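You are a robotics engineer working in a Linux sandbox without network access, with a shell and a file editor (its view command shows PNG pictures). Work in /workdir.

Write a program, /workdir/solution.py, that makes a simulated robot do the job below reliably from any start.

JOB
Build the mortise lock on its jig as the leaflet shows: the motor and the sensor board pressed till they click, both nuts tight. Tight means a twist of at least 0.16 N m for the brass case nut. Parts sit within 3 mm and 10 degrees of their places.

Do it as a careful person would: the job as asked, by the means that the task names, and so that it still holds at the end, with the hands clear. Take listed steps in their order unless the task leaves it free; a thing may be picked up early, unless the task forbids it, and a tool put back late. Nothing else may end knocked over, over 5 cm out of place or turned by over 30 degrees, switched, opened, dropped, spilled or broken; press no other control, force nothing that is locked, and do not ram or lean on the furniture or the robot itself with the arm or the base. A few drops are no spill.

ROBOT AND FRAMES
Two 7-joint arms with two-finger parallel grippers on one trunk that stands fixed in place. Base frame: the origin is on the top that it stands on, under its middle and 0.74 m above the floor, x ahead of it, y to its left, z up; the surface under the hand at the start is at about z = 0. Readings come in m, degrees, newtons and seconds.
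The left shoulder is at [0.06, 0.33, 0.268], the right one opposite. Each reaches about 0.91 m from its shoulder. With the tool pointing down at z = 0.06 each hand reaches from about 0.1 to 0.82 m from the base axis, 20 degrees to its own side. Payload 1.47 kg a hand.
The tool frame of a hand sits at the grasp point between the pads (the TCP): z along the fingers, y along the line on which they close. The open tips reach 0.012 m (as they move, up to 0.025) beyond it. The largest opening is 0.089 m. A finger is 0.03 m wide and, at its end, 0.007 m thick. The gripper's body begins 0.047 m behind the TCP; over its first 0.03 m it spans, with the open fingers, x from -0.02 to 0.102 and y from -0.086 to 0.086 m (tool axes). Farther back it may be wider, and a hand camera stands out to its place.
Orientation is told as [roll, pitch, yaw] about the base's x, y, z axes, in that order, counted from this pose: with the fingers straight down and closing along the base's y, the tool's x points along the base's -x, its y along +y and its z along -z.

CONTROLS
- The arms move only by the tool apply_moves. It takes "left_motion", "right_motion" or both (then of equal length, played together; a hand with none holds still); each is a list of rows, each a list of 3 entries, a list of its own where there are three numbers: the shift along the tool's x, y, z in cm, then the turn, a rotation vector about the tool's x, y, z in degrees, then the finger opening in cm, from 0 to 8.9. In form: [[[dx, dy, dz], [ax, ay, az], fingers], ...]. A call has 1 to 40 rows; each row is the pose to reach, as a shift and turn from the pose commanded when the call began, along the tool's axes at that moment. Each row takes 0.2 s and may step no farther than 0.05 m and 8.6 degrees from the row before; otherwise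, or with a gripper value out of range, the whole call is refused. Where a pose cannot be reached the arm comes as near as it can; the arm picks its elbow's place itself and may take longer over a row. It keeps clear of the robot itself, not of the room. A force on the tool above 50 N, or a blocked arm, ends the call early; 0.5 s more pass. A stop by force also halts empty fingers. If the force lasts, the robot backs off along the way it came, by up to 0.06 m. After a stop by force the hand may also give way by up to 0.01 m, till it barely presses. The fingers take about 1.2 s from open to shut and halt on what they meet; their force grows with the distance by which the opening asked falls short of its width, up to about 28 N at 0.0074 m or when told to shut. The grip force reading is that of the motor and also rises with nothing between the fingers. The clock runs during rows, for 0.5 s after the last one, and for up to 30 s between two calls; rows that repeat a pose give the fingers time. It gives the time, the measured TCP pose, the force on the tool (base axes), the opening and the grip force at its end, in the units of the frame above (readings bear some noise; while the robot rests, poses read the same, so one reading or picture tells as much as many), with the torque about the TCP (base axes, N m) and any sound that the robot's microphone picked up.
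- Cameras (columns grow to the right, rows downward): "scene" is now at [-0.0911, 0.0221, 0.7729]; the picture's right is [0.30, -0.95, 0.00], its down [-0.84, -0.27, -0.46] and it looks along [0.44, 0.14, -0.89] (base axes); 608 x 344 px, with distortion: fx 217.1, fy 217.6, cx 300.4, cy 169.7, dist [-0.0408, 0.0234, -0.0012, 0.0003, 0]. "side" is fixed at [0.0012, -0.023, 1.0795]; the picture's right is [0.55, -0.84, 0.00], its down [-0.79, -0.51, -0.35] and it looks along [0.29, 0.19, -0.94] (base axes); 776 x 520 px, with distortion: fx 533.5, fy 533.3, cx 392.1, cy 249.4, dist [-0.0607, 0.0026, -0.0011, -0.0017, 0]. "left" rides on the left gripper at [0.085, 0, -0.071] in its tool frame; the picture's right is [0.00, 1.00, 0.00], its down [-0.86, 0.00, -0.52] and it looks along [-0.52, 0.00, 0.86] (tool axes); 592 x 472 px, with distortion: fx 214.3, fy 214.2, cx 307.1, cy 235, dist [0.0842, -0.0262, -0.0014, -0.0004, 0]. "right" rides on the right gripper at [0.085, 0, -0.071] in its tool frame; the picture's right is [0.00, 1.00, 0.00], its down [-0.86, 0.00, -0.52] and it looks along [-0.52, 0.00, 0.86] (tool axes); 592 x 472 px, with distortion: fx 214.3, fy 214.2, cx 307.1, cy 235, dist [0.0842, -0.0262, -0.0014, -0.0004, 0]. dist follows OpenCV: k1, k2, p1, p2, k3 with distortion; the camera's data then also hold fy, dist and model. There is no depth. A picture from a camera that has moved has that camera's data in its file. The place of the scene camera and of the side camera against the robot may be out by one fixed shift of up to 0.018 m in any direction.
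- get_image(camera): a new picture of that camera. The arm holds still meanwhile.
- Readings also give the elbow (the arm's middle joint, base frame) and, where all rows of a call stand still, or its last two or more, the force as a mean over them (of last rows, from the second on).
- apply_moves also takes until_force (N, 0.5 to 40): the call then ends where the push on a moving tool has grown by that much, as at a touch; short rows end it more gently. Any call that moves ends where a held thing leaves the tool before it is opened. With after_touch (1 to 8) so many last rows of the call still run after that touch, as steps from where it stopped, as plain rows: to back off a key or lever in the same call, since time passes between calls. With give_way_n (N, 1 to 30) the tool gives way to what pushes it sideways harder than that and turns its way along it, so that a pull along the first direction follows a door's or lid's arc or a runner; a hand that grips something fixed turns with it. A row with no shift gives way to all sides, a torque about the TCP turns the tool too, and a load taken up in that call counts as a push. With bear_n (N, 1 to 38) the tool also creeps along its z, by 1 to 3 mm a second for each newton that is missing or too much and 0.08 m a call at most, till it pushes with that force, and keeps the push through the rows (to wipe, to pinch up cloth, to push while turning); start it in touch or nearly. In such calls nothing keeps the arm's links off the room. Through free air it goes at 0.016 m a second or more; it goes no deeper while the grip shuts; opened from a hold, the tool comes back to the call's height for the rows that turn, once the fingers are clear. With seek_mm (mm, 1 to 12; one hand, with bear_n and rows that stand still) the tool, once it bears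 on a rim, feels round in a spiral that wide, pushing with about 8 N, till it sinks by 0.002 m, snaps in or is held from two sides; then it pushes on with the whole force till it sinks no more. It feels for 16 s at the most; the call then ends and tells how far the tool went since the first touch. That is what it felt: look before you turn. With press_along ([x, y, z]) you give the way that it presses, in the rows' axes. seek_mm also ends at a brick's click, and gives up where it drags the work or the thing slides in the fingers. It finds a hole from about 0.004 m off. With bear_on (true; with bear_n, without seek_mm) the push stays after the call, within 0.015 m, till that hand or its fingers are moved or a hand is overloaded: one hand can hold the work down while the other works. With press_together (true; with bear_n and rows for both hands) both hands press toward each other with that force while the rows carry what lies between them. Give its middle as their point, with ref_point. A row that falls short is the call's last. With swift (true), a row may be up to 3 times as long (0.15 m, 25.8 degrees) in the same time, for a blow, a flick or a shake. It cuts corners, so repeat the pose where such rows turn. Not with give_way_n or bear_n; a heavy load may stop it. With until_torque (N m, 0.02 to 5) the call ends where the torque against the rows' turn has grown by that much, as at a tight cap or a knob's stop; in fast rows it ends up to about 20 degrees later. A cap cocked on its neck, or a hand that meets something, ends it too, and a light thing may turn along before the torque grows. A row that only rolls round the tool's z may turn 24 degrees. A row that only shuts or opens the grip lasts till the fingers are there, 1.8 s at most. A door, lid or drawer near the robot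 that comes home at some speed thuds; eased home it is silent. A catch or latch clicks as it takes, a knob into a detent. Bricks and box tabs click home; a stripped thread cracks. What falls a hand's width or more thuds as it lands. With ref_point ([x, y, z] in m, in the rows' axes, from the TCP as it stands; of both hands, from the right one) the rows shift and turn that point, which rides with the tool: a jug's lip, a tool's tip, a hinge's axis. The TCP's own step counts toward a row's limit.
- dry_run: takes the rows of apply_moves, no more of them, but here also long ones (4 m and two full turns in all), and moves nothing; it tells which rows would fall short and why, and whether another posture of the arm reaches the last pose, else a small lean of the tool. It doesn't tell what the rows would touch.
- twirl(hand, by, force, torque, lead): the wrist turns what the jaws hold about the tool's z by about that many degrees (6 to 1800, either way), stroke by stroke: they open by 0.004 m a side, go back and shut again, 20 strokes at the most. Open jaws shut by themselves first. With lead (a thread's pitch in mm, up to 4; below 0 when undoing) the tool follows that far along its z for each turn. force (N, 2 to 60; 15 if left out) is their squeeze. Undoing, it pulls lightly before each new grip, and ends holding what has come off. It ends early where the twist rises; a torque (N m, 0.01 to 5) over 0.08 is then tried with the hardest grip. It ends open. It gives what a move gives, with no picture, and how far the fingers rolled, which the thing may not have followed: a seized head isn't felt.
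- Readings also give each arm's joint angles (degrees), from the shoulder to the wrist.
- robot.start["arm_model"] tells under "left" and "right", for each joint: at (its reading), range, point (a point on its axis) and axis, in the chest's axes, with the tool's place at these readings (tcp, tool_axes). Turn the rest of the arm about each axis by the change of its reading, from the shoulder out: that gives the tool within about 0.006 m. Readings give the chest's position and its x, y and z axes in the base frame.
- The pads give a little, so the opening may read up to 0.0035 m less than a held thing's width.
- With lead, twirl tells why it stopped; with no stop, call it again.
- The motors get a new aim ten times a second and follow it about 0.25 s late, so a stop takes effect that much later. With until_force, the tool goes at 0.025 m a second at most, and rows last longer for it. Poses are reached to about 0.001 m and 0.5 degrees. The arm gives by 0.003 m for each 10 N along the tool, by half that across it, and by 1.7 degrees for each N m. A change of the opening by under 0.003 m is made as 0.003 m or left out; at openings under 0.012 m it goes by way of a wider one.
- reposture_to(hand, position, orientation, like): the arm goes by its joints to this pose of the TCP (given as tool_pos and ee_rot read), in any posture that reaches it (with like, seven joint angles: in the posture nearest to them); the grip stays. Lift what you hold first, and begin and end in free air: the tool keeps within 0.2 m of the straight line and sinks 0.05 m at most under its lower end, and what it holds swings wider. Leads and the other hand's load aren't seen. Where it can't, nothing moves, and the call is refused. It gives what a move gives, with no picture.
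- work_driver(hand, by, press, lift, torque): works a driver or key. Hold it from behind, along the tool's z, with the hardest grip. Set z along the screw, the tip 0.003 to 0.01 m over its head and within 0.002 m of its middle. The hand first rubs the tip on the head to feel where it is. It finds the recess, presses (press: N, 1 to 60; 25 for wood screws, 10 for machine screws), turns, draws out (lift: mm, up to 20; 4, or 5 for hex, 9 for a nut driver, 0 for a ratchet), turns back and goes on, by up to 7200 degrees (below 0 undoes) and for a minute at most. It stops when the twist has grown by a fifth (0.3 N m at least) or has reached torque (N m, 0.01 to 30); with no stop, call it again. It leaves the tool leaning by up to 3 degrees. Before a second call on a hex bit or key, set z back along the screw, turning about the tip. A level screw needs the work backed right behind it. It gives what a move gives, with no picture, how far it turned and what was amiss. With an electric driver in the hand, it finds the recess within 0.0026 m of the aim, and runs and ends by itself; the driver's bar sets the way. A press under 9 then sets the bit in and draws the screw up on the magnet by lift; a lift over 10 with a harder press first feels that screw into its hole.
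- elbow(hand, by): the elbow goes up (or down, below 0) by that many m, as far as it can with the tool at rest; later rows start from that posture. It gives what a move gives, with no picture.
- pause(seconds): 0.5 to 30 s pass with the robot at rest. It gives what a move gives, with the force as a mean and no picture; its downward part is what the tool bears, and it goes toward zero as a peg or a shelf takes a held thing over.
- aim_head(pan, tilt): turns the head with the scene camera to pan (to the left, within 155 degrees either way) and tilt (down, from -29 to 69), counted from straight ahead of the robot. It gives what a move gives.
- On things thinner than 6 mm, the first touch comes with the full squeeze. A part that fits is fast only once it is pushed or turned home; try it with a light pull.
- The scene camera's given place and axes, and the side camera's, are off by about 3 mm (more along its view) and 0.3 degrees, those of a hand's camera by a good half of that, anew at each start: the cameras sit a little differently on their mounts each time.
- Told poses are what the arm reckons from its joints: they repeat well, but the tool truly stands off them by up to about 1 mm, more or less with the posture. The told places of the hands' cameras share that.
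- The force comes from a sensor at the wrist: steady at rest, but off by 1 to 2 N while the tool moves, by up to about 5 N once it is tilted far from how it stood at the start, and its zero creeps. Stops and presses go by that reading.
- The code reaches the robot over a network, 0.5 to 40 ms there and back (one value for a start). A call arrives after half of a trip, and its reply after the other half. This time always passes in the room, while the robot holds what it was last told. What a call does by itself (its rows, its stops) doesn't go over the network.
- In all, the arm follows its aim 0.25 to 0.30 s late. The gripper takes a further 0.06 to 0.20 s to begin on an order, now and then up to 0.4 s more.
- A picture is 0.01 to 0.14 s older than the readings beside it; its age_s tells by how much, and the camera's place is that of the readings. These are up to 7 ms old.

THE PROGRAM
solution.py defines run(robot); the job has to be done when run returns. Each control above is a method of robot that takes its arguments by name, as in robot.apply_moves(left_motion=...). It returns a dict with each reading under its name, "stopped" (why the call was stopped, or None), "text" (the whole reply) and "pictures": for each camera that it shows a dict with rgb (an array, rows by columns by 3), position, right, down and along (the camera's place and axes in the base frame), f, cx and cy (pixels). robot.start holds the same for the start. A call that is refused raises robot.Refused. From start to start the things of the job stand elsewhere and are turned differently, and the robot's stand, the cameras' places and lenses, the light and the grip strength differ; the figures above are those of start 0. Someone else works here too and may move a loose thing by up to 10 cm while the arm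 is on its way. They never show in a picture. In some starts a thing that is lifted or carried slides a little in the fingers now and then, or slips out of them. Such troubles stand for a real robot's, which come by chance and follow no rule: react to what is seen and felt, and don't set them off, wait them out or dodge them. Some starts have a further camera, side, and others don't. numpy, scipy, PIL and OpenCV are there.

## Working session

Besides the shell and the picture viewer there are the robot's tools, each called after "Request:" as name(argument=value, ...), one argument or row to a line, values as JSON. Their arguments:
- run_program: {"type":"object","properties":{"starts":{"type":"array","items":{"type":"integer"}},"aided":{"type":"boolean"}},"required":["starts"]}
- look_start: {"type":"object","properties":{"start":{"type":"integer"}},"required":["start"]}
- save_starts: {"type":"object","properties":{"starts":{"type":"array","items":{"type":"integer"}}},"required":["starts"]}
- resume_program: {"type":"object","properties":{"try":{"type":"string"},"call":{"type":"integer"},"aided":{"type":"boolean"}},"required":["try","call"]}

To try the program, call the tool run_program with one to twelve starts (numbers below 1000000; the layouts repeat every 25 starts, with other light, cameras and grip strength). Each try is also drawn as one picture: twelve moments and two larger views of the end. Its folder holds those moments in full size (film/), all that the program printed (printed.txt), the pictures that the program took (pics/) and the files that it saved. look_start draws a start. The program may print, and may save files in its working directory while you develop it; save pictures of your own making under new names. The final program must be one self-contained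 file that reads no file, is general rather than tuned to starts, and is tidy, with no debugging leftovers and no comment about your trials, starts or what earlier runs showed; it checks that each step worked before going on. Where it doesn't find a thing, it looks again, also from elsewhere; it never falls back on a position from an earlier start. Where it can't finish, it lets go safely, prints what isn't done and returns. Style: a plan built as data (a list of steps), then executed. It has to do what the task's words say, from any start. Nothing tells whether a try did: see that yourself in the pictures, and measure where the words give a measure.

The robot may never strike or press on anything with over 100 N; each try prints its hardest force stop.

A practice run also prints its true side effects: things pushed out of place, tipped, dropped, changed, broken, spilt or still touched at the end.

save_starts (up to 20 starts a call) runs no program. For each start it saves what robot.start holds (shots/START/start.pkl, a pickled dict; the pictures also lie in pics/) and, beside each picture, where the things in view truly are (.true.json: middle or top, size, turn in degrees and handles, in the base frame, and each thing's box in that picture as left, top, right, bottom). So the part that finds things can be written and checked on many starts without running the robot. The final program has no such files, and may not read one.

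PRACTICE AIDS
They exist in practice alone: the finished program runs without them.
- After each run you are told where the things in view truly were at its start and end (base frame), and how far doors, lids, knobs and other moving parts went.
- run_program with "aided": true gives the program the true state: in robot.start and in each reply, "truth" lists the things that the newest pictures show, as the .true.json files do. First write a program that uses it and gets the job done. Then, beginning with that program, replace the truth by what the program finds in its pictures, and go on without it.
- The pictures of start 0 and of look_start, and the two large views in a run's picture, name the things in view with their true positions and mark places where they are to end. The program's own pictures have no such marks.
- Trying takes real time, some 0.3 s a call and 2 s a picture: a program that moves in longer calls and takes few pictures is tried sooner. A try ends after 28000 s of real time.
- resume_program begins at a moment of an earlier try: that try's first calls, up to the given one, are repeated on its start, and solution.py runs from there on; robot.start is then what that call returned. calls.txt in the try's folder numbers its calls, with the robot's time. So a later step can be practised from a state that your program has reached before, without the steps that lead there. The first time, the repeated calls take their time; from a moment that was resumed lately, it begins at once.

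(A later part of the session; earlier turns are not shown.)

```bash
cd /workdir && cat src/g_bench.py src/c_models.py
```

```text
# ---------------------------------------------------------------- what is where, and how to get there

class Bench:
    """Both arms and all that is known about the table."""

    def __init__(self, robot):
        self.robot = robot
        self.arms = [Arm(robot, side) for side in ('right', 'left')]
        self.fixed = [Thing('column', pose=pose(*arm.base), tall=True) for arm in self.arms]
        self.fixed.append(Thing('pole', pose=pose(), tall=True))
        self.things = inventory()
        self.jig, self.tray = self.things[:2]
        self.fitted = {}                # the parts in the lock, with their poses in the jig's frame
        self.table = None               # points within reach, each with the radius of bare mat around it
        self.edges = np.zeros((0, 3))   # the lines that bound the mat
        self.sweeps = 0
        self.working = None             # the arm that is over the table

    def known(self, *apart):
        return [t for t in self.fixed + self.things if t.pose is not None and t not in apart]

    def room(self, tools, opening, apart=None, arm=None):
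        """The least gap between the things and a hand, with the arm's load, over some tool poses."""
        hand, held = hand_skin(opening), arm and arm.held
        if held:
            hand = np.r_[hand, level(apply(arm.hold, skin_of(held.shape)), 0)]
        points = np.concatenate([apply(T, hand[:, :3]) for T in tools])
        margins = np.tile(hand[:, 3], len(tools))
        gaps = [(points[:, 2] - margins).min() + 2]
        for tall, near in ((True, slice(None)), (False, points[:, 2] < 130)):
            some, needs = points[near], margins[near] + 2 * tall
            low, high = some.min(0, initial=np.inf), some.max(0, initial=-np.inf)
            gaps += [(thing.clearance(some) - needs).min() for thing in self.known(apart, held)
                     if thing.tall == tall and thing.near(low, high)]
        return min(gaps)

    def lifted(self, arm, tool, rise=0.0, gap=6.0, openings=()):
        """The tool lifted by at least the rise, until it is as free as it gets, also at other openings."""
        goals, gaps = [aloft(tool, tool[2, 3] + rise + more) for more in range(0, 300, 8)], []
        for goal in goals:
            gaps.append(min(self.room([goal], opening, arm=arm) for opening in (arm.span, *openings)))
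            if gaps[-1] > gap:
                return goal
        return goals[np.argmax(np.array(gaps) > max(gaps) - 2)]

    def draw_back(self, arm, rise, opening):
        """Takes an empty hand into free air and sets its fingers there."""
        tool = self.lifted(arm, arm.aim, rise, openings=((arm.span + opening) / 2, opening))
        if tool[2, 3] > arm.aim[2, 3] + 1:
            arm.go(tool, step=15)
        arm.set_gap(opening)

    def paths(self, arm, start, goal):
        """Free ways from one free pose to another: the lowest first, then those by way of open air."""
        enough = min(8.0, self.room([start], arm.span, arm=arm) - 1, max(self.room([goal], arm.span, arm=arm) - 1, 0))
        bearing = (arm.polar(start[:3, 3])[1] + arm.polar(goal[:3, 3])[1]) / 2
        for detour, height in itertools.product((False, True), (0, 90, 110, 140, 180, 230, 300)):
            via = [hand_pose(*arm.at(330, bearing), max(height, 180), bearing + 180)] * detour
            first, last = ([pose(z=height - T[2, 3]) @ T] * int(height > T[2, 3] + 1) for T in (start, goal))
            stops = first + via + last + [goal]
            poses = [T for a, b in zip([start] + stops, stops) for T in arm.route(a, b, 16, 10)]
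            if self.room(poses, arm.span, arm=arm) > enough:
                yield stops

    def travel(self, arm, goal):
        self.take_turn(arm)
        before = arm.wrist(arm.aim)
        stops = next((stops for stops in self.paths(arm, arm.aim, goal) if arm.reaches(stops)), None)
        if stops is None:
            arm.shortfalls.append(goal)
            raise NoWay(f'there is no free way for the {arm.side} hand')
        arm.go(*stops)
        if abs(arm.wrist(goal) - before) > 40:
            arm.lift_elbow()

    def take_turn(self, arm):
        """Parks the other arm, so that only one is over the table."""
        if self.working not in (None, arm):
            self.unwind(self.working)
            self.travel(self.working, PARKED[self.working.side])
        self.working = arm

    def unwind(self, arm):
        """Takes an arm that is wound up into open air, and gives it its plain posture there."""
        if arm.wound_up:
            with contextlib.suppress(NoWay):
                self.travel(arm, arm.home)
            lifts = (aloft(arm.aim, height) for height in (320, 260, 200))
            if goal := next(([T] for T in lifts if self.room([T], arm.span) > 20 and arm.reaches([T])), None):
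                arm.go(*goal)
                arm.reposture()

    def look(self, arm, tool=None):
        """A picture of the table from a pose, or from where the hand is."""
        if tool is not None:
            self.travel(arm, tool)
        view = arm.picture()
        view.free[(view.ground() @ self.edges[:, :2].T + self.edges[:, 2] > 10).any(2)] = 0
        for thing in self.known():
            if thing.tall:
                cover_up(view, view.free, thing.shape.solids, thing.pose, 2)
        return view

    def glance(self, arm, tools):
        """Pictures from some poses, or from free ones over them or nearer the jig, as far as the arm gets there."""
        views = []
        for tool in tools:
            inward = np.array([300.0, 170.0]) - tool[:2, 3]
            shifts = (0,) if self.room([tool], arm.span, arm=arm) > 6 else (0, 40, 80)
            options = [self.lifted(arm, pose(*inward * shift / (norm(inward) + 1)) @ tool) for shift in shifts]
            with contextlib.suppress(NoWay):
                views.append(self.look(arm, min(options, key=lambda T: norm((T - tool)[:3, 3])
                                                + 500 * (self.room([T], arm.span, arm=arm) < 3))))
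        return views

    def look_round(self, arm, point):
        """Close pictures of a point from three sides."""
        self.take_turn(arm)
        self.draw_back(arm, 0, WIDEST)
        distance, bearing = arm.polar(point)
        yaws = (270, 180, 90) if arm.wrist(arm.aim) > 180 else (90, 180, 270)
        spot = arm.at(np.clip(distance, 230, 680), bearing)
        return self.glance(arm, [hand_pose(*spot, 102, bearing + yaw) for yaw in yaws])

    def sweep(self):
        """Pictures of the whole table, each time from another height."""
        height, self.sweeps = LOOKOUTS[self.sweeps % len(LOOKOUTS)], self.sweeps + 1
        return [view for arm in sorted(self.arms, key=lambda arm: arm is not self.working)
                for view in self.glance(arm, [hand_pose(*arm.at(distance, bearing), height, bearing + yaw)
                                              for distance, bearing, yaw in STATIONS[arm.side]])]

    def within_reach(self, points):
        reach = cdist(points, list(COLUMNS.values())).min(1)
        clear = np.min([thing.clearance(level(points, 1.0)) for thing in self.known() if thing.tall], 0) > 0
        return clear & (reach < 780) & (points[:, 0] > 0)

    def over_tray(self, points):
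        return self.tray.clearance(level(points, 4.0)) < 10

    def find(self, thing, search):
        hints, allowed = [] if thing.pose is None else [thing.pose], None if thing.large else self.within_reach
        if thing.stand and thing.pose is None and self.tray.pose is not None:
            hints = [self.tray.pose @ pose(yaw=turn) @ pose(*SOCKET) for turn in (0, 180) if thing.name == 'bar']
            allowed = self.over_tray
        return search.find(thing, self.known(thing), hints, allowed)

    def find_all(self, things, search):
        """Finds upright things; where several fit at one place, the best fit takes it and the rest search again."""
        fits = {thing: self.find(thing, search) for thing in things}
        while fits:
            thing = max(fits, key=lambda thing: fits[thing].worth)
            fit = fits.pop(thing)
            trace('found', thing, fit)
            if fit.worth:
                thing.pose = fit.pose
                for other, rival in fits.items():
                    if rival.worth and thing.clearance(apply(rival.pose, [other.shape.middle]))[0] < 8:
                        fits[other] = self.find(other, search)

    def survey(self):
        """Looks over the whole table, calibrates both cameras on the jig and finds everything."""
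        for arm in self.arms[::-1]:
            arm.go(pose(z=20) @ arm.aim)
        self.arms[1].go(PARKED['left'])
        views, large = [], [thing for thing in self.things if thing.large]
        for _ in LOOKOUTS:
            views += self.sweep()
            search = Search(views)
            for thing in large:
                self.find_all([thing], search)
            for arm in sorted(self.arms, key=lambda arm: arm is not self.working):
                if self.jig.pose is not None:
                    self.calibrate(arm)
            if all(arm.calibrated for arm in self.arms) and all(thing.pose is not None for thing in large):
                break
        if not all(arm.calibrated for arm in self.arms):
            raise Setback('the jig is not to be seen')
        for view in views:
            view.pose = view.told @ view.arm.mount
        search = Search(views)
        for thing in large[1:]:
            self.find_all([thing], search)
        self.find_all([thing for thing in self.things if not thing.large], search)
        self.fixed += [Thing(t.stand, pose=pose(z=-t.foot) @ t.pose) for t in self.known() if t.stand]
        spots = Chart(views, 0).spots()
        self.edges = ConvexHull(spots[:, :2]).equations
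        reach = cdist(spots[:, :2], list(COLUMNS.values())).min(1)
        free = np.min([t.clearance(level(spots[:, :2], 1.0)) for t in self.known() if t.tall], 0) > 20
        self.table = spots[free & (reach > 150) & (reach < 760) & (spots[:, 0] > 110)]

    def calibrate(self, arm):
        """Finds how the camera sits on the hand from pictures of the jig, if they show it well."""
        views = self.look_round(arm, self.jig.pose[:3, 3])
        cameras, fit = [inv(v.told) @ self.jig.pose for v in views], Fit()
        for reach in (10, 6, 3) if len(views) > 1 else ():
            fit = fit_edges(self.jig.shape, views, lambda x: [twist(x[6:]) @ C @ twist(x[:6]) for C in cameras],
                            [3, 3, 0.01, 0.05, 0.05, 1, 2, 2, 2, 0.25, 0.25, 0.25], reach, start=fit.x)
        if fit.match > 0.35:
            trace('calibrated', arm, fit, self.jig.pose @ twist(fit.x[:6]))
            arm.mount, arm.calibrated = inv(twist(fit.x[6:])), True
            self.jig.pose = self.jig.pose @ pose(*fit.x[:2], 0, fit.x[5])

    def see(self, part, views):
        """Measures an upright part in close pictures; tells whether it lies about as it was thought to."""
        before, found, guesses = part.pose, self.find(part, Search(views)), []
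        if found.worth:
            turn = yaw_of(inv(before) @ found.pose)
            turn -= wrap(turn, part.period) if part.period else 0
            guesses = [found.pose @ pose(yaw=flip - turn) for flip in (0, 180)[:1 + ('tumbler' in part.name)]]
        prior = [2, 2, 0, 0, 0, 4 if part.period else 0]
        fit = max((fit_pose(part.shape, views, T, prior, 5) for T in guesses), key=lambda f: f.match, default=Fit())
        trace('see', part, views, fit)
        if fit.match < 0.3 or max(tint([view], part.shape, fit.pose) for view in views) < 0.3:
            part.lose()
            return False
        part.pose = pose(*fit.pose[:2, 3], part.foot, yaw_of(fit.pose))
        return part.alike(before, part.pose, 4, 13)

    def examine(self, part, place, hints):
        """The best fit of a part in close pictures of a place; a trace far from their middle is followed."""
        fit, others = Fit(), self.known(part)
        for _ in range(2):
            arm = min(self.arms, key=lambda arm: arm.polar(place)[0] + 150 * (arm is not self.working))
            if not (views := self.look_round(arm, place)):
                break
            spots = np.r_[[place[:2]], self.table[norm(self.table[:, :2] - place[:2], axis=1) < 140, :2]]
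            standing = Search(views).find(part, others).pose
            fit = Traces(views, part, others, [T for T in (*hints, standing) if T is not None]).locate(spots)
            trace('examined', part, place, fit)
            if fit.worth < 0.15 or norm((apply(fit.pose, part.shape.middle) - place)[:2]) < 70:
                break
            place = apply(fit.pose, part.shape.middle)
        return fit

    def haunts(self, part):
        """Where a lost part may be, and what fit is good enough there: its last place, then the whole table."""
        if part.last is not None:
            yield apply(part.last, part.shape.middle), 0.22
        for place in Traces(self.sweep(), part, self.known(part)).places(self.table[:, :2], 5):
            yield place, 0.33

    def hunt(self, part, seat):
        """Searches for a lost part, which may lie any way up or in its seat."""
        best = Fit()
        for place, enough in self.haunts(part):
            best = max(best, self.examine(part, place, (seat, part.last)), key=lambda fit: fit.worth)
            if best.worth > enough:
                break
        if best.worth < 0.2:
            raise Setback(f'the {part.name} is not to be seen')
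        part.lay(best.pose)

    def see_jig(self, views):
        """Measures the jig in close pictures, with what is fitted or held as cover."""
        masks = [view.free.copy() for view in views]
        for view, mask in zip(views, masks):
            if view.arm.held:
                cover_up(view, mask, view.arm.held.shape.solids, view.tool @ view.arm.hold, 3)
        shape = self.jig.shape.behind(np.eye(4), [(part.shape, T) for part, T in self.fitted.items()])
        fit = fit_pose(shape, views, self.jig.pose, [2, 2, 0.1, 0.15, 0.15, 0.5], 6, masks)
        trace('jig', shape, views, fit)
        if fit.match < 0.3:
            raise Setback('the jig does not look as it should')
        self.jig.pose = pose(*fit.pose[:2, 3], FLOOR, yaw_of(fit.pose))
        for part, T in self.fitted.items():
            part.pose = self.jig.pose @ T


# ---------------------------------------------------------------- the things on the table

def block(x0, x1, y0, y1, z0, z1, colour='', **how):
    return Piece(box(x0, x1, y0, y1, z0, z1), colour, **how)


def drum(r, z0, z1, colour):
    return Piece(prism(disc(0, 0, r), z0, z1), colour)


def roller(r, y0, y1, z, colour):
    return Piece(np.array([[a, y, b] for y in (y0, y1) for a, b in disc(0, z, r, 16)]), colour, 'outline')


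def pin(x, y, r, z0, z1):
    return Piece(np.r_[prism(disc(x, y, r, 12), z0, z1 - 1.2), level(disc(x, y, r - 1, 12), z1)], 'steel', 'outline')


def patch(outline, z, colour='', shade=0):
    return Piece(level(outline, z), colour, shade=shade, flat=True)


def hole(x, y, r, z, shade=-1):
    return patch(disc(x, y, r, 16), z, shade=shade)


def through(*mouths):
    """Holes with their other mouths, in the underside."""
    return [*mouths] + [patch(mouth.points[::-1, :2], 0, shade=mouth.shade) for mouth in mouths]


def rail(x0, x1, y0, y1, height=4.9):
    """A low wall with a ridge along its longer side."""
    dx, dy = (1, 0) if x1 - x0 < y1 - y0 else (0, 1)
    ridge = level(rect(x0 + dx, x1 - dx, y0 + dy, y1 - dy), height)
    return Piece(np.r_[box(x0, x1, y0, y1, 0, height - 1.2), ridge], 'black', 'outline', -1)


def tumbler(colour, tab):
    return [block(-10.8, 10.8, -23.8, 23.8, 0, 3.8, colour), block(-15.1, -10.8, tab - 4.2, tab + 4.2, 0, 3.8, colour),
            *through(hole(0, -16, 3.7, 3.8, 0), hole(0, 12, 4.7, 3.8, 0))]


def gear(r, colour):
    return [drum(r, 0, 10.1, colour), drum(6.9, 10.1, 16, colour), *through(hole(0, 0, 2.9, 16))]


# The jig's frame: origin on the middle of the case's floor, y toward the faceplate.
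FLOOR = 15.0
FACEPLATE, FACEPLATE_TOP = 48.8, 23.0
POSTS, POST_TOP = ((-36, 35), (29, -38)), 31.0
SOCKET = (120.5, -17.3)         # where the bar stands on the tray
RING, TUMBLER_PIN, SMALL_PIN, LARGE_PIN = (-36, -1), (4, -21), (62, 14), (46, -11)

JIG = (
    [Piece(prism(rounded(-134.6, 134.6, -68.5, 70.7, 6), -FLOOR, -3.4), 'orange'),
     block(-99.8, 99.8, -48.7, FACEPLATE, -3.4, 0, 'grey', edges='top'),
     block(-119.4, 119.4, FACEPLATE, 51.5, -3.4, FACEPLATE_TOP, 'steel', edges='top'),
     patch(rect(-40.2, 40.2, -66.3, -54.1), -3.2, 'white', 1),
     Piece(np.r_[prism(disc(*RING, 15.5), 0, 3.5), level(disc(*RING, 14.5), 4.7)], 'black', 'outline', -1),
     rail(-79.5, -60.5, -44.5, -41.6, 8.5), rail(34, 58, 29.5, 32.5), rail(70, 88, -42.4, -39.5),
     pin(-54, 6.8, 2.5, 0, 14.4), pin(*TUMBLER_PIN, 3, 0, 19.2)]
    + [pin(x, y, 2.5, 0, 18.3) for x, y in (SMALL_PIN, LARGE_PIN)]
    + [pin(x, y, 2.9, 0, POST_TOP) for x, y in POSTS]
    + [rail(x - 1.46, x + 1.46, y0, y1) for x, y0, y1 in (
        (-84, 30, FACEPLATE), (-56, 30, FACEPLATE), (-78, -41.6, 4.9), (-62, -41.6, 4.9),
        (-15, 28, FACEPLATE), (23, 28, FACEPLATE), (29.1, 33.1, FACEPLATE), (62.9, 33.1, FACEPLATE),
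        (67.1, -34.9, -9.1), (90.9, -34.9, -9.1))]
    + [block(x - 8, x + 8, y0, y1, -3.4, 14.4, 'white')
       for x in (-111.9, 111.9) for y0, y1 in ((36.9, 48.7), (53, 61.8))]
    + [Piece(np.array([[a, 48.7, 0.3], [b, 48.7, 0.3], [b, 48.7, 15.5], [a, 48.7, 15.5]]), shade=-1, flat=True)
       for a, b in ((-82.5, -57.5), (-13.5, 21.5))])

SHAPES = {name: Shape(pieces) for name, pieces in {
    'jig': JIG,
    'spring': [roller(5.4, -12.7, 12.7, 5.5, 'red')],
    'latch bolt': [Piece(np.r_[box(-12, 12, 10.9, 31.1, 0, 2), level(rect(-12, 12, 10.9, 19), 14)], 'brass'),
                   block(-5.9, 5.9, -31.1, 10.9, 0, 9.2, 'brass'), block(-5.9, 5.9, -31.1, -23.9, 9.2, 16.6, 'brass')],
    'dead bolt': [block(-16.9, 16.9, 22.4, 44, 0, 13.4, 'steel'), block(-12.9, 12.9, -44, 22.4, 0, 3.6, 'steel'),
                  pin(0, 2.9, 2.9, 3.6, 17.3),
                  *through(patch(np.r_[disc(0, -25.2, 3.4, 16)[:9], disc(0, -35.8, 3.4, 16)[np.r_[8:16, 0]]], 3.6))],
    'follower': [drum(12.15, 0, 18.8, 'bronze'), block(-39, -11.7, -3.6, 3.6, 11.2, 17.6, 'bronze'),
                 *through(patch(rect(-4.35, 4.35, -4.35, 4.35), 18.8, shade=-1))],
    'brass tumbler': tumbler('brass', 18.7),
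    'blue tumbler': tumbler('blue', 6.6),
    'copper tumbler': tumbler('orange', -5.6),
    'sensor board': [block(-13.5, 13.5, -5, 5, 0, 1.9, 'green', edges='none'),
                     block(-14.9, 14.9, -7, 7, 1.9, 4.9, 'green', edges='outline'),
                     block(-7.1, 13, -4.9, 4.9, 4.9, 14.1, 'black'), block(-12.2, -7.1, -3, 3, 6.9, 13.6, 'red')],
    'motor': [Piece(np.r_[prism(rounded(-9.7, 9.7, -31.2, -9, 3), 0, 13),
                          level(rounded(-9, 9, -29.8, -10.7, 2), 14.9)], 'steel'),
              block(-10, 10, -9, 7.1, 0, 14.7, 'white'), roller(2.5, 7.1, 31.6, 8.5, 'brass')],
    'black gear': gear(11.9, 'black'),
    'white gear': gear(17, 'white'),
    'sleeve': [drum(6.45, 0, 20, 'yellow'), *through(hole(0, 0, 3.5, 20))],
    'cover': [block(-100, 100, -49, 48.3, 0, 18.5, 'grey'),
              Piece(np.r_[prism(rounded(-8.7, 16.8, -20.7, 18.8, 5), 18.5, 26.8),
                          level(rounded(-7.2, 15.3, -19.2, 17.3, 3.5), 28.3)], 'grey'),
              patch(rect(43, 89.2, 1.9, 24.2), 18.5, 'white', 1), hole(*RING, 7.5, 18.5, 0)]
             + [hole(x, y, 3.8, 18.5, 0) for x, y in POSTS],
    'nut': [drum(11.9, 3.5, 18, 'brass'), drum(7.8, 0, 3.5, 'brass'), *through(hole(0, 0, 3, 18))],
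    'bar': [block(-4, 4, -4, 4, 0, 64, 'black')],
    'tray': [Piece(prism(rounded(-135.5, 135.5, -37.7, 37.7, 5), 0, 8), 'white', 'outline')],
    'socket': [block(-9.7, 9.7, -9.7, 9.7, 0, 24, 'white')],
    'pedestal': [block(-7, 7, -21, 21, 0, 16, 'white')],
    'leaflet': [Piece(np.array([[x, y, z] for x in (-210.5, 210.5)
                                for y, z in ((-98, 0), (-100.3, 4), (46, 258), (98, 0))], float), 'print')],
    'large carton': [block(-130, 130, -78, 78, 0, 106, 'card')],
    'small carton': [block(-80, 80, -60, 60, 0, 85, 'card')],
    'column': [drum(63.6, 0, 8, ''), drum(47.7, 8, 200, '')],
    'pole': [drum(52, 0, 700, '')],
}.items()}
```

```bash
cd /workdir && cp solution.py tmp/dev_047.py && cat > solution.py <<'EOF'
import numpy as np
def show(tag, r):
    tr = r.get('truth')
    print('==', tag, r.get('t'), r.get('heard'))
    if tr is None:
        print('no truth'); return
    if isinstance(tr, dict):
        for k, v in tr.items():
            print(k, v)
    else:
        for t in tr:
            print({k: v for k, v in t.items() if k not in ('box', 'size')})
def run(robot):
    r = robot.get_image(camera='scene')
    show('first', r)
    for i in range(4):
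        p = robot.pause(seconds=[0.5, 1, 3, 10][i])
        print(p['text'][-200:])
        r = robot.get_image(camera='scene')
        show(i, r)
EOF
```

```text
(no output)
```

Request:
resume_program(
  try="047_start70",
  call=821,
  aided=true,
)

```text
start 70: the program ran to its end; ended at 1239 s after 9 calls; force stops 0; side effects: motor mortise does not stay where it was left; picture: runs/048_start70/film.png
truly, at the start (base frame, m): brass latch bolt middle [0.381, 0.253, 0.009], turned 92.0 degrees; red bolt spring middle [0.151, 0.424, 0.006], turned 68.0 degrees; bronze follower middle [0.128, 0.051, 0.01], turned -57.0 degrees; steel dead bolt middle [0.148, 0.228, 0.009], turned -164.0 degrees; brass tumbler plate middle [0.326, 0.394, 0.018], turned -73.0 degrees; blue tumbler plate middle [0.311, 0.443, 0.018], turned -73.0 degrees; copper tumbler plate middle [0.296, 0.493, 0.018], turned -73.0 degrees; large white gear middle [0.345, 0.147, 0.008], turned -152.0 degrees; small black gear middle [0.126, -0.134, 0.008], turned 112.0 degrees; yellow spacer sleeve middle [0.401, 0.53, 0.01], turned -18.0 degrees; yellow spacer sleeve middle [0.442, 0.702, 0.01], turned -75.0 degrees; mortise case cover middle [0.394, -0.188, 0.014], turned 119.0 degrees; square handle bar middle [0.277, 0.617, 0.04], turned -73.0 degrees; brass case nut middle [0.207, -0.084, 0.009], turned -160.0 degrees; brass case nut middle [0.268, -0.032, 0.009], turned 61.0 degrees; worm drive motor middle [0.116, 0.126, 0.008], turned -110.0 degrees
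truly, at the end (base frame, m): brass latch bolt middle [0.272, 0.24, 0.024], turned -90.0 degrees; red bolt spring middle [0.226, 0.241, 0.021], turned -90.0 degrees; bronze follower middle [0.253, 0.22, 0.025], turned -89.0 degrees; steel dead bolt middle [0.259, 0.166, 0.024], turned -90.0 degrees; brass tumbler plate middle [0.249, 0.168, 0.021], turned -90.0 degrees; blue tumbler plate middle [0.25, 0.168, 0.025], turned -90.0 degrees; copper tumbler plate middle [0.249, 0.168, 0.029], turned -90.0 degrees; large white gear middle [0.243, 0.124, 0.023], turned -27.0 degrees; small black gear middle [0.268, 0.108, 0.023], turned 82.0 degrees; yellow spacer sleeve middle [0.29, 0.206, 0.025], turned -48.0 degrees; yellow spacer sleeve middle [0.216, 0.141, 0.025], turned -95.0 degrees; mortise case cover middle [0.254, 0.17, 0.033], turned -90.0 degrees; square handle bar middle [0.253, 0.206, 0.047], turned 180.0 degrees; brass case nut middle [0.216, 0.141, 0.046], turned 177.0 degrees; brass case nut middle [0.289, 0.206, 0.046], turned 8.0 degrees; worm drive motor middle [0.247, 0.091, 0.023], turned -90.0 degrees
047], 'yaw': 180.0, 'tilt': 0, 'foot_top_z': [0.015, 0.079]}
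{'name': 'brass case nut', 'centre': [0.216, 0.141, 0.046], 'yaw': 177.0, 'tilt': 0, 'foot_top_z': [0.037, 0.055]}
{'name': 'brass case nut', 'centre': [0.289, 0.206, 0.046], 'yaw': 8.0, 'tilt': 0, 'foot_top_z': [0.037, 0.055]}
{'name': 'worm drive motor', 'centre': [0.247, 0.091, 0.023], 'yaw': -90.0, 'tilt': 0, 'foot_top_z': [0.015, 0.031]}
5, 147.4, -5.3, 72.8, 5.8]
right_elbow: [-0.0899, -0.3239, 0.5251]
chest position: [0.0001, 0.0001, 0.2678]
chest axes: [[1.0, 0.0, 0.0], [0.0, 1.0, 0.0], [0.0, 0.0, 1.0]]
head pan, tilt: [13.8, 60.5]
== 3 None None
{'name': 'brass latch bolt', 'centre': [0.272, 0.24, 0.024], 'yaw': -90.0, 'tilt': 0, 'foot_top_z': [0.015, 0.032]}
{'name': 'red bolt spring', 'centre': [0.226, 0.241, 0.021], 'yaw': -90.0, 'tilt': 42, 'foot_top_z': [0.013, 0.029]}
{'name': 'bronze follower', 'centre': [0.253, 0.22, 0.025], 'yaw': -89.0, 'tilt': 0, 'foot_top_z': [0.015, 0.034]}
{'name': 'steel dead bolt', 'centre': [0.259, 0.166, 0.024], 'yaw': -90.0, 'tilt': 0, 'foot_top_z': [0.015, 0.033]}
{'name': 'brass tumbler plate', 'centre': [0.249, 0.168, 0.021], 'yaw': -90.0, 'tilt': 0, 'foot_top_z': [0.019, 0.023]}
{'name': 'blue tumbler plate', 'centre': [0.25, 0.168, 0.025], 'yaw': -90.0, 'tilt': 0, 'foot_top_z': [0.023, 0.027]}
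{'name': 'copper tumbler plate', 'centre': [0.249, 0.168, 0.029], 'yaw': -90.0, 'tilt': 0, 'foot_top_z': [0.027, 0.031]}
{'name': 'large white gear', 'centre': [0.243, 0.124, 0.023], 'yaw': -27.0, 'tilt': 0, 'foot_top_z': [0.015, 0.031]}
{'name': 'small black gear', 'centre': [0.268, 0.108, 0.023], 'yaw': 82.0, 'tilt': 0, 'foot_top_z': [0.015, 0.031]}
{'name': 'yellow spacer sleeve', 'centre': [0.29, 0.206, 0.025], 'yaw': -48.0, 'tilt': 0, 'foot_top_z': [0.015, 0.035]}
{'name': 'yellow spacer sleeve', 'centre': [0.216, 0.141, 0.025], 'yaw': -95.0, 'tilt': 0, 'foot_top_z': [0.015, 0.035]}
{'name': 'mortise case cover', 'centre': [0.254, 0.17, 0.033], 'yaw': -90.0, 'tilt': 0, 'foot_top_z': [0.019, 0.047]}
{'name': 'square handle bar', 'centre': [0.253, 0.206, 0.047], 'yaw': 180.0, 'tilt': 0, 'foot_top_z': [0.015, 0.079]}
{'name': 'brass case nut', 'centre': [0.216, 0.141, 0.046], 'yaw': 177.0, 'tilt': 0, 'foot_top_z': [0.037, 0.055]}
{'name': 'brass case nut', 'centre': [0.289, 0.206, 0.046], 'yaw': 8.0, 'tilt': 0, 'foot_top_z': [0.037, 0.055]}
{'name': 'worm drive motor', 'centre': [0.247, 0.091, 0.023], 'yaw': -90.0, 'tilt': 0, 'foot_top_z': [0.015, 0.031]}
```

```bash
cd /workdir && grep -E "==|spring|bar'|gear|sleeve|follower|board|latch" runs/048_start70/printed.txt | cut -c1-170
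```

```text
== first None None
{'name': 'brass latch bolt', 'centre': [0.272, 0.24, 0.024], 'yaw': -90.0, 'tilt': 0, 'foot_top_z': [0.015, 0.032]}
{'name': 'red bolt spring', 'centre': [0.226, 0.24, 0.021], 'yaw': -90.0, 'tilt': 30, 'foot_top_z': [0.013, 0.028]}
{'name': 'bronze follower', 'centre': [0.253, 0.22, 0.025], 'yaw': -89.0, 'tilt': 0, 'foot_top_z': [0.015, 0.034]}
{'name': 'large white gear', 'centre': [0.243, 0.124, 0.023], 'yaw': -27.0, 'tilt': 0, 'foot_top_z': [0.015, 0.031]}
{'name': 'small black gear', 'centre': [0.268, 0.108, 0.023], 'yaw': 82.0, 'tilt': 0, 'foot_top_z': [0.015, 0.031]}
{'name': 'yellow spacer sleeve', 'centre': [0.29, 0.206, 0.025], 'yaw': -48.0, 'tilt': 0, 'foot_top_z': [0.015, 0.035]}
{'name': 'yellow spacer sleeve', 'centre': [0.216, 0.141, 0.025], 'yaw': -95.0, 'tilt': 0, 'foot_top_z': [0.015, 0.035]}
{'name': 'square handle bar', 'centre': [0.253, 0.206, 0.047], 'yaw': 180.0, 'tilt': 0, 'foot_top_z': [0.015, 0.079]}
== 0 None None
{'name': 'brass latch bolt', 'centre': [0.272, 0.24, 0.024], 'yaw': -90.0, 'tilt': 0, 'foot_top_z': [0.015, 0.032]}
{'name': 'red bolt spring', 'centre': [0.226, 0.239, 0.021], 'yaw': -90.0, 'tilt': 20, 'foot_top_z': [0.014, 0.028]}
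{'name': 'bronze follower', 'centre': [0.253, 0.22, 0.025], 'yaw': -89.0, 'tilt': 0, 'foot_top_z': [0.015, 0.034]}
{'name': 'large white gear', 'centre': [0.243, 0.124, 0.023], 'yaw': -27.0, 'tilt': 0, 'foot_top_z': [0.015, 0.031]}
{'name': 'small black gear', 'centre': [0.268, 0.108, 0.023], 'yaw': 82.0, 'tilt': 0, 'foot_top_z': [0.015, 0.031]}
{'name': 'yellow spacer sleeve', 'centre': [0.29, 0.206, 0.025], 'yaw': -48.0, 'tilt': 0, 'foot_top_z': [0.015, 0.035]}
{'name': 'yellow spacer sleeve', 'centre': [0.216, 0.141, 0.025], 'yaw': -95.0, 'tilt': 0, 'foot_top_z': [0.015, 0.035]}
{'name': 'square handle bar', 'centre': [0.253, 0.206, 0.047], 'yaw': 180.0, 'tilt': 0, 'foot_top_z': [0.015, 0.079]}
== 1 None None
{'name': 'brass latch bolt', 'centre': [0.272, 0.24, 0.024], 'yaw': -90.0, 'tilt': 0, 'foot_top_z': [0.015, 0.032]}
{'name': 'red bolt spring', 'centre': [0.226, 0.24, 0.021], 'yaw': -90.0, 'tilt': 34, 'foot_top_z': [0.013, 0.028]}
{'name': 'bronze follower', 'centre': [0.253, 0.22, 0.025], 'yaw': -89.0, 'tilt': 0, 'foot_top_z': [0.015, 0.034]}
{'name': 'large white gear', 'centre': [0.243, 0.124, 0.023], 'yaw': -27.0, 'tilt': 0, 'foot_top_z': [0.015, 0.031]}
{'name': 'small black gear', 'centre': [0.268, 0.108, 0.023], 'yaw': 82.0, 'tilt': 0, 'foot_top_z': [0.015, 0.031]}
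{'name': 'yellow spacer sleeve', 'centre': [0.29, 0.206, 0.025], 'yaw': -48.0, 'tilt': 0, 'foot_top_z': [0.015, 0.035]}
{'name': 'yellow spacer sleeve', 'centre': [0.216, 0.141, 0.025], 'yaw': -95.0, 'tilt': 0, 'foot_top_z': [0.015, 0.035]}
{'name': 'square handle bar', 'centre': [0.253, 0.206, 0.047], 'yaw': 180.0, 'tilt': 0, 'foot_top_z': [0.015, 0.079]}
== 2 None None
{'name': 'brass latch bolt', 'centre': [0.272, 0.24, 0.024], 'yaw': -90.0, 'tilt': 0, 'foot_top_z': [0.015, 0.032]}
{'name': 'red bolt spring', 'centre': [0.226, 0.241, 0.021], 'yaw': -90.0, 'tilt': 42, 'foot_top_z': [0.013, 0.029]}
{'name': 'bronze follower', 'centre': [0.253, 0.22, 0.025], 'yaw': -89.0, 'tilt': 0, 'foot_top_z': [0.015, 0.034]}
{'name': 'large white gear', 'centre': [0.243, 0.124, 0.023], 'yaw': -27.0, 'tilt': 0, 'foot_top_z': [0.015, 0.031]}
{'name': 'small black gear', 'centre': [0.268, 0.108, 0.023], 'yaw': 82.0, 'tilt': 0, 'foot_top_z': [0.015, 0.031]}
{'name': 'yellow spacer sleeve', 'centre': [0.29, 0.206, 0.025], 'yaw': -48.0, 'tilt': 0, 'foot_top_z': [0.015, 0.035]}
{'name': 'yellow spacer sleeve', 'centre': [0.216, 0.141, 0.025], 'yaw': -95.0, 'tilt': 0, 'foot_top_z': [0.015, 0.035]}
{'name': 'square handle bar', 'centre': [0.253, 0.206, 0.047], 'yaw': 180.0, 'tilt': 0, 'foot_top_z': [0.015, 0.079]}
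== 3 None None
{'name': 'brass latch bolt', 'centre': [0.272, 0.24, 0.024], 'yaw': -90.0, 'tilt': 0, 'foot_top_z': [0.015, 0.032]}
{'name': 'red bolt spring', 'centre': [0.226, 0.241, 0.021], 'yaw': -90.0, 'tilt': 42, 'foot_top_z': [0.013, 0.029]}
{'name': 'bronze follower', 'centre': [0.253, 0.22, 0.025], 'yaw': -89.0, 'tilt': 0, 'foot_top_z': [0.015, 0.034]}
{'name': 'large white gear', 'centre': [0.243, 0.124, 0.023], 'yaw': -27.0, 'tilt': 0, 'foot_top_z': [0.015, 0.031]}
{'name': 'small black gear', 'centre': [0.268, 0.108, 0.023], 'yaw': 82.0, 'tilt': 0, 'foot_top_z': [0.015, 0.031]}
{'name': 'yellow spacer sleeve', 'centre': [0.29, 0.206, 0.025], 'yaw': -48.0, 'tilt': 0, 'foot_top_z': [0.015, 0.035]}
{'name': 'yellow spacer sleeve', 'centre': [0.216, 0.141, 0.025], 'yaw': -95.0, 'tilt': 0, 'foot_top_z': [0.015, 0.035]}
{'name': 'square handle bar', 'centre': [0.253, 0.206, 0.047], 'yaw': 180.0, 'tilt': 0, 'foot_top_z': [0.015, 0.079]}
```

```bash
cd /workdir && cat tr.sh && W=200 ./tr.sh 047_start70 "===== 0 spring 0" 90
```

```text
#!/bin/bash
# usage: tr.sh RUN [from-pattern] [lines] [all]
f=$(ls -d /workdir/runs/$1 /workdir/runs/$1* 2>/dev/null|head -1)/trace.txt
awk -v p="${2:-=====}" '$0~p{f=1} f' $f | if [ -z "$4" ]; then grep -v " cand \|found\|play" ; else grep -v " cand \|found"; fi | awk '!(/ dry / && prev) {print} {prev=/ dry /}' | sed 's/  */ /g; s/np.float64//g; s/array//g' | cut -c1-${W:-190} | head -${3:-60}
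[90 99s] ===== 0 spring 0 cpu 29
[94 126s] way left cost 2.92 open 35.4 [ 152.21 428.3 31.11 -113.34 30. ] [ 152.21 428.3 61.11 -113.34 30. ]
[102 131s] see spring m 0.69 c 0.50 [151.16 424.56 -0. 0. 68.16] d [-0. 0. -0. 0. 0. 0.01] err [ 0.16 0.56 -0.5 0.16 0. ]
[105 136s] gripped 25.7 of 25.4 [-0.1 -0.6 0.8] 28.0
[106 136s] held m 0.46 n 87 [-0.06 0. -0. 0. 0. -0.32] err [-0.32 0.69 -0.47 0.43 0. ]
[112 141s] vacant 535 taken 0.00
[114 145s] laid early 0.5 [199.46 534.55 0.35 3.7 90.02] hand [199.5 523.6 28.8 -90.2 3.8]
[117 149s] ===== 0 spring 1 cpu 34
[118 149s] way left cost 8.27 open 20.8 [205.3 534.66 27.08 180. 0. ] [ 231.27 239.83 42.08 -180. 0. ]
[127 155s] see spring m 0.77 c 0.87 [199.25 534.93 -0. 0. -90.89] d [-0. -0. -0. 0. -0. -0.] err [ 0.25 -0.07 -0.5 179.11 30. ]
[130 160s] gripped 11.2 of 10.8 [ 0.8 -0.3 0.8] 27.6
[131 160s] held m 0.68 n 28 [-0.04 -0. -0. 0. 0. -0.05] err [ 0.21 0.15 -0.5 -179.85 31. ]
[141 168s] jig m 0.69 [254.28 170.01 15.22 -0.12 -0.1 -90.19]
[141 168s] held m 0.37 n 57 [ 0.01 -0. 0. -0. -0.01 -0. ] err [ 0.18 -0.51 -2.29 -179.75 30. ]
[141 168s] slid? 0.37 -> 0.79 px 6.0 [ 0. 0.01 4.4 -0. 4.37 -0.03]
[142 171s] lowered False [-0.24 0.3 31.4 -0.01 -0.2 -0.16] [ 0.4 -0.1 0.7]
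[142 171s] ===== 0 spring 2 cpu 35
[148 176s] vacant 387 taken 0.00
[150 180s] laid early -1.4 [359.46 315.28 -1.41 0.14 -60.05] hand [ 364.8 318.3 25.8 -150.1 0.14]
[166 197s] examined spring [359.3 314.66 5.5 ] worth 0.60 m 0.80 s 1.88 c 0.86 sh 0.77 su 0.99 [359.75 315.28 0.41 1.37 -60.53] err [ 0.64 0.36 -0.09 179.47 30. ] TRUE [(([359., 315., 6.]), 30)] next 
[170 214s] way right cost 5.67 open 20.8 [ 356.16 313.39 27.08 -150.53 0. ] [230.22 240.09 42.08 -0.19 0. ]
[178 224s] see spring m 0.81 c 0.85 [358.79 315.3 -0. 0. -60.08] d [-0. -0. -0. -0. 0. 0.] err [ -0.21 0.3 -0.5 179.92 30. ]
[181 229s] gripped 11.2 of 10.8 [-0.1 0. 0. ] 27.6
[182 229s] held m 0.68 n 35 [-0.06 -0.01 -0. 0. 0. -0.06] err [ -0.65 -0.07 -0.5 -179.94 24. ]
[192 239s] jig m 0.63 [253.62 169.73 14.76 -0.35 0.45 -89.74]
[192 239s] held m 0.66 n 71 [-0.02 0.01 -0. 0. 0.07 0. ] err [ -0.41 -0.36 -0.29 179.86 24. ]
[192 239s] slid? 0.66 -> 0.85 px 0.7 [-0.02 0.07 0.08 0. 3.66 0.13]
[193 244s] lowered False [ -0.02 0.22 3.7 -0.16 0.04 -180. ] [ 0.5 -0.4 -0.2]
[203 252s] check spring m 0.74 [ 0.04 0.9 -0.08 -0.18 -0.15 -0.38] err [-0.08 0.58 -0.58 -0.12 18. ]
[203 252s] ===== 1 latch bolt 0 cpu 49
[204 252s] way right cost 4.38 open 34.0 [ 367.29 252.05 30.92 -178.31 0. ] [284.51 239.87 45.92 0.26 0. ]
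[213 262s] see latch bolt m 0.74 c 0.67 [379.83 252.95 -0. 0. 92.24] d [ 0. -0. -0. -0. 0. 0.] err [-1.17 -0.05 -0.7 0.24 0. ]
[216 267s] gripped 24.0 of 24 [-0.1 -0.3 0. ] 27.7
[217 267s] held m 0.68 n 392 [-0.14 -0.15 -0. -0. -0. -0.72] err [-1.35 0. -0.73 0.82 0. ]
[227 276s] jig m 0.60 [254. 169.62 14.81 -0.24 0.36 -89.96]
[227 276s] held m 0.64 n 860 [ 0.15 0.14 0.11 -0. -0.31 0.94] err [ 0.4 -0.3 0.14 0.49 0. ]
[227 276s] slid? 0.64 -> 0.71 px 1.4 [ 0.05 0.2 0.48 0. -0.36 1.51]
[228 284s] lowered True [-0.24 0.93 -0.08 0.31 0.1 -0.15] [ 0.3 -0.2 0. ]
[238 291s] check latch bolt m 0.71 [-0.41 0.26 0.42 0.3 0.35 -0.1 ] err [-0.64 -0. -0.28 -0.06 0. ]
[238 291s] ===== 2 dead bolt 0 cpu 50
[242 304s] way left cost 4.76 open 31.6 [ 146.97 194.04 35.8 -163.71 30. ] [ 146.97 194.04 65.8 -163.71 30. ]
[251 313s] see dead bolt m 0.60 c 0.98 [ 148.63 228.27 0. 0. -163.73] d [-0. 0. 0. 0. 0. 0.] err [ 0.63 0.27 -0.35 0.27 0. ]
[254 318s] gripped 22.4 of 21.6 [ 0.3 -0.5 0.8] 27.9
[255 318s] held m 0.64 n 830 [-0.09 -0.1 -0. 0. -0. -0.46] err [ 0.18 0.63 -0.2 -0.3 0. ]
[261 326s] vacant 1526 taken 0.00
[263 330s] laid early -0.2 [131.31 561.26 -0.1 0.09 -30.25] hand [158.2 584.2 36.4 -30.75 30. ]
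[266 334s] ===== 2 dead bolt 1 cpu 59
[267 334s] way left cost 2.67 open 43.8 [ 145.1 584.71 30.43 -120. 0. ] [ 285.55 165.64 45.43 -179.96 0. ]
[276 341s] see dead bolt m 0.74 c 0.97 [131.9 561.02 -0. 0. -30.51] d [ 0. 0. -0. -0. 0. -0.] err [-0.1 0.02 -0.35 -0.51 0. ]
[279 346s] gripped 34.0 of 33.8 [-0.6 -0.2 0.6] 27.9
[280 346s] held m 0.72 n 427 [ 0.12 0. 0. 0. -0. 0.06] err [-0.21 0.23 -0.35 -0.66 0. ]
[290 355s] jig m 0.68 [254.5 169.95 15.17 -0.23 0.03 -90.21]
[290 355s] held m 0.63 n 853 [-0. -0.03 0.01 0. -0.21 0.17] err [-0.16 0.35 2.59 -0.13 3. ]
[290 355s] slid? 0.63 -> 0.64 px 0.3 [-0.2 -0.06 0.29 0. -0.41 0.17]
[291 361s] lowered True [-0.25 -0.38 4.8 0.19 0. 0.07] [-0.7 -0.2 -0.9]
[292 363s] lowered True [ 0.2 0.15 0.54 -0.31 -0. -0.03] [-1.2 -0.7 0.9]
[302 370s] check dead bolt m 0.75 [ 0.46 0.99 1.11 -0.03 0.55 -0.3 ] err [ 0.54 -0.61 0.76 -0.51 0. ]
[302 370s] ===== 3 follower 0 cpu 61
[303 370s] way left cost 2.05 open 34.4 [136.78 36.75 31.91 122.8 0. ] [253.62 202.95 46.91 89.79 0. ]
[311 376s] see follower m 0.64 c 0.88 [135.89 39.59 0. 0. -57.91] d [ 0.01 0. 0. -0. -0. -0.03] err [ 0.78 -0.06 -0.6 -0.91 0. ]
[314 381s] gripped 24.8 of 24.4 [-0.1 0.3 0.9] 28.1
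[315 381s] held m 0.59 n 261 [-0.24 -0.05 -0. 0. -0. -0.12] err [ 0.04 0.29 -0.66 -0.79 0. ]
[325 388s] jig m 0.70 [254.37 170.27 15.11 -0.43 0.29 -90.14]
[325 388s] held m 0.65 n 510 [-0.06 -0.04 -0.06 -0. -0.03 -0.06] err [ 0.9 0.82 -0.99 -1.04 0. ]
[325 388s] slid? 0.65 -> 0.73 px 0.6 [-0.11 -0.11 -0.53 -0. 1.29 -0.21]
[326 395s] lowered True [ 0.42 0.42 -0.04 0. -0.07 0.21] [-0.2 -0.2 1. ]
[336 402s] check follower m 0.63 [-0.13 -0.01 0.26 0.8 -1.29 0.68] err [ 0.2 -0. -0.64 -0.47 0. ]
[336 402s] ===== 4 brass tumbler 0 cpu 63
[337 402s] way left cost 3.06 open 31.6 [ 312.72 387.78 39.77 -163.11 0. ] [234.86 166.32 42.77 179.86 0. ]
[346 409s] see brass tumbler m 0.69 c 0.85 [326.73 391.34 16. 0. -73.07] d [ 0. -0. 0. 0. 0. 0.] err [ 0.11 -0.6 -0.1 -0.07 0. ]
[349 414s] gripped 21.9 of 21.6 [ 0.1 -0.2 0.3] 28.3
[350 414s] held m 0.64 n 356 [-0.07 -0.04 -0. 0. -0. -0.06] err [-0.06 -0.26 -0.09 -0.14 0. ]
[360 421s] jig m 0.68 [254.39 169.68 15.16 -0.2 -0.02 -90.2 ]
[360 421s] held m 0.65 n 711 [ 0.03 -0.02 -0. -0. -0.39 0.32] err [-0.39 -0.62 0.03 -0.26 2. ]
[360 421s] slid? 0.65 -> 0.68 px 0.4 [ 0.08 -0.12 -0.2 -0. -0.98 0.56]
[361 426s] lowered True [ 0.24 0.16 13.99 0.31 -0.3 -0.06] [-0.2 -0.3 0.6]
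[362 428s] lowered False [ 0.34 0.06 2.19 0.31 -0.3 -0.06] [-0.3 -0.3 0.1]
[372 435s] check brass tumbler m 0.71 [ 0.74 0.17 1.1 1.31 -1.28 -0.29] err [ 0.52 -0.85 0.95 -0.51 0. ]
[372 435s] ===== 5 blue tumbler 0 cpu 65
[373 435s] way left cost 1.85 open 31.6 [ 297.78 437.59 39.77 -163.13 0. ] [234.88 165.75 46.77 179.8 0. ]
[382 442s] see blue tumbler m 0.67 c 0.88 [311.79 441.37 16. 0. -72.94] d [ 0.04 0.01 0. -0. 0. -0.03] err [ 0.16 0.43 -0.1 0.06 0. ]
[385 447s] gripped 21.9 of 21.6 [0. 0.2 0.9] 28.4
[386 447s] held m 0.69 n 333 [-0.3 -0.03 -0. 0. 0. -0.07] err [-0.32 -0.18 -0.12 0.27 0. ]
[396 454s] jig m 0.68 [254.39 169.83 15.23 -0.33 0.09 -90.21]
[396 454s] held m 0.69 n 666 [-0.15 -0.04 -0.13 -0. 0.27 -0.12] err [ 0.08 -0.1 -0.6 -0.21 0. ]
[396 454s] slid? 0.69 -> 0.74 px 0.9 [-0.04 -0.1 -0.67 -0. 0.1 -0.04]
[397 460s] lowered False [0.29 0.11 1.69 0.27 0.1 0. ] [ 0. -0.4 0.4]
[407 467s] check blue tumbler m 0.65 [ 0.6 0.33 0.74 1.22 -1.55 -0.35] err [-0.32 -0.56 0.58 -0.58 0. ]
[407 467s] ===== 6 copper tumbler 0 cpu 67
[408 467s] way left cost 2.58 open 35.9 [ 281.96 489.59 39.66 -163.3 0. ] [235.39 168.04 50.66 179.79 0. ]
```

```bash
cd /workdir && cat > solution.py <<'EOF'
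def run(robot):
    out = []
    for i in range(60):
        p = robot.pause(seconds=0.5 if i < 40 else 5)
        r = robot.get_image(camera='scene')
        s = [t for t in r['truth'] if 'spring' in t['name']]
        out.append((round(p['t'], 1), s[0]['tilt'], s[0]['centre']) if s else None)
    with open('probe.txt', 'w') as f:
        for o in out:
            print(o, file=f)
EOF
```

```text
(no output)
```

Request:
resume_program(
  try="047_start70",
  call=821,
  aided=true,
)

```text
start 70: the program ran to its end; ended at 1375 s after 120 calls; force stops 0; side effects: none; picture: runs/049_start70/film.png
truly, at the start (base frame, m): brass latch bolt middle [0.381, 0.253, 0.009], turned 92.0 degrees; red bolt spring middle [0.151, 0.424, 0.006], turned 68.0 degrees; bronze follower middle [0.128, 0.051, 0.01], turned -57.0 degrees; steel dead bolt middle [0.148, 0.228, 0.009], turned -164.0 degrees; brass tumbler plate middle [0.326, 0.394, 0.018], turned -73.0 degrees; blue tumbler plate middle [0.311, 0.443, 0.018], turned -73.0 degrees; copper tumbler plate middle [0.296, 0.493, 0.018], turned -73.0 degrees; large white gear middle [0.345, 0.147, 0.008], turned -152.0 degrees; small black gear middle [0.126, -0.134, 0.008], turned 112.0 degrees; yellow spacer sleeve middle [0.401, 0.53, 0.01], turned -18.0 degrees; yellow spacer sleeve middle [0.442, 0.702, 0.01], turned -75.0 degrees; mortise case cover middle [0.394, -0.188, 0.014], turned 119.0 degrees; square handle bar middle [0.277, 0.617, 0.04], turned -73.0 degrees; brass case nut middle [0.207, -0.084, 0.009], turned -160.0 degrees; brass case nut middle [0.268, -0.032, 0.009], turned 61.0 degrees; worm drive motor middle [0.116, 0.126, 0.008], turned -110.0 degrees
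truly, at the end (base frame, m): mortise case cover middle [0.254, 0.17, 0.033], turned -90.0 degrees; square handle bar middle [0.253, 0.206, 0.047], turned 180.0 degrees; brass case nut middle [0.216, 0.141, 0.046], turned 177.0 degrees; brass case nut middle [0.289, 0.206, 0.046], turned 8.0 degrees; kitting board middle [0.294, 0.497, 0.013], turned -73.0 degrees; gear carton middle [0.6, -0.3, 0.045], turned -86.0 degrees
```

```bash
cd /workdir && cat runs/049_start70/probe.txt | awk '{printf "%s%s %s%s%s | ", $1,$2,$3,$4,$5; if (NR%4==0) print ""}'
```

```text
None  | None  | None  | None  | 
None  | None  | None  | None  | 
None  | None  | None  | None  | 
None  | None  | None  | None  | 
None  | None  | None  | None  | 
None  | None  | None  | None  | 
None  | None  | None  | None  | 
None  | None  | None  | None  | 
None  | None  | None  | None  | 
None  | None  | None  | None  | 
None  | None  | None  | None  | 
None  | None  | None  | None  | 
None  | None  | None  | None  | 
None  | None  | None  | None  | 
None  | None  | None  | None  | 
```

```bash
cd /workdir && cat > solution.py <<'EOF'
def run(robot):
    out = []
    for i in range(70):
        p = robot.pause(seconds=0.5 if i < 40 else 4.3)
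        r = robot.get_image(camera='scene')
        s = [t for t in r['truth'] if 'spring' in t['name']]
        out.append((round(p['t'], 1), s[0]['tilt'], s[0]['centre'][1]) if s else None)
    with open('probe.txt', 'w') as f:
        for o in out:
            print(o, file=f)
EOF
```

```text
(no output)
```

Request:
resume_program(
  try="047_start70",
  call=820,
  aided=true,
)

```text
start 70: the program ran to its end; ended at 1409 s after 140 calls; force stops 0; side effects: none; picture: runs/050_start70/film.png
truly, at the start (base frame, m): brass latch bolt middle [0.381, 0.253, 0.009], turned 92.0 degrees; red bolt spring middle [0.151, 0.424, 0.006], turned 68.0 degrees; bronze follower middle [0.128, 0.051, 0.01], turned -57.0 degrees; steel dead bolt middle [0.148, 0.228, 0.009], turned -164.0 degrees; brass tumbler plate middle [0.326, 0.394, 0.018], turned -73.0 degrees; blue tumbler plate middle [0.311, 0.443, 0.018], turned -73.0 degrees; copper tumbler plate middle [0.296, 0.493, 0.018], turned -73.0 degrees; large white gear middle [0.345, 0.147, 0.008], turned -152.0 degrees; small black gear middle [0.126, -0.134, 0.008], turned 112.0 degrees; yellow spacer sleeve middle [0.401, 0.53, 0.01], turned -18.0 degrees; yellow spacer sleeve middle [0.442, 0.702, 0.01], turned -75.0 degrees; mortise case cover middle [0.394, -0.188, 0.014], turned 119.0 degrees; square handle bar middle [0.277, 0.617, 0.04], turned -73.0 degrees; brass case nut middle [0.207, -0.084, 0.009], turned -160.0 degrees; brass case nut middle [0.268, -0.032, 0.009], turned 61.0 degrees; worm drive motor middle [0.116, 0.126, 0.008], turned -110.0 degrees
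truly, at the end (base frame, m): brass latch bolt middle [0.272, 0.24, 0.024], turned -90.0 degrees; red bolt spring middle [0.226, 0.241, 0.021], turned -90.0 degrees; bronze follower middle [0.253, 0.22, 0.025], turned -89.0 degrees; steel dead bolt middle [0.259, 0.166, 0.024], turned -90.0 degrees; brass tumbler plate middle [0.249, 0.168, 0.021], turned -90.0 degrees; blue tumbler plate middle [0.25, 0.168, 0.025], turned -90.0 degrees; copper tumbler plate middle [0.249, 0.168, 0.029], turned -90.0 degrees; large white gear middle [0.243, 0.124, 0.023], turned -27.0 degrees; small black gear middle [0.268, 0.108, 0.023], turned 82.0 degrees; yellow spacer sleeve middle [0.29, 0.206, 0.025], turned -48.0 degrees; yellow spacer sleeve middle [0.216, 0.141, 0.025], turned -95.0 degrees; mortise case cover middle [0.254, 0.17, 0.033], turned -90.0 degrees; square handle bar middle [0.253, 0.206, 0.047], turned 180.0 degrees; brass case nut middle [0.216, 0.141, 0.046], turned 177.0 degrees; brass case nut middle [0.289, 0.206, 0.046], turned 8.0 degrees; worm drive motor middle [0.247, 0.091, 0.023], turned -90.0 degrees
```

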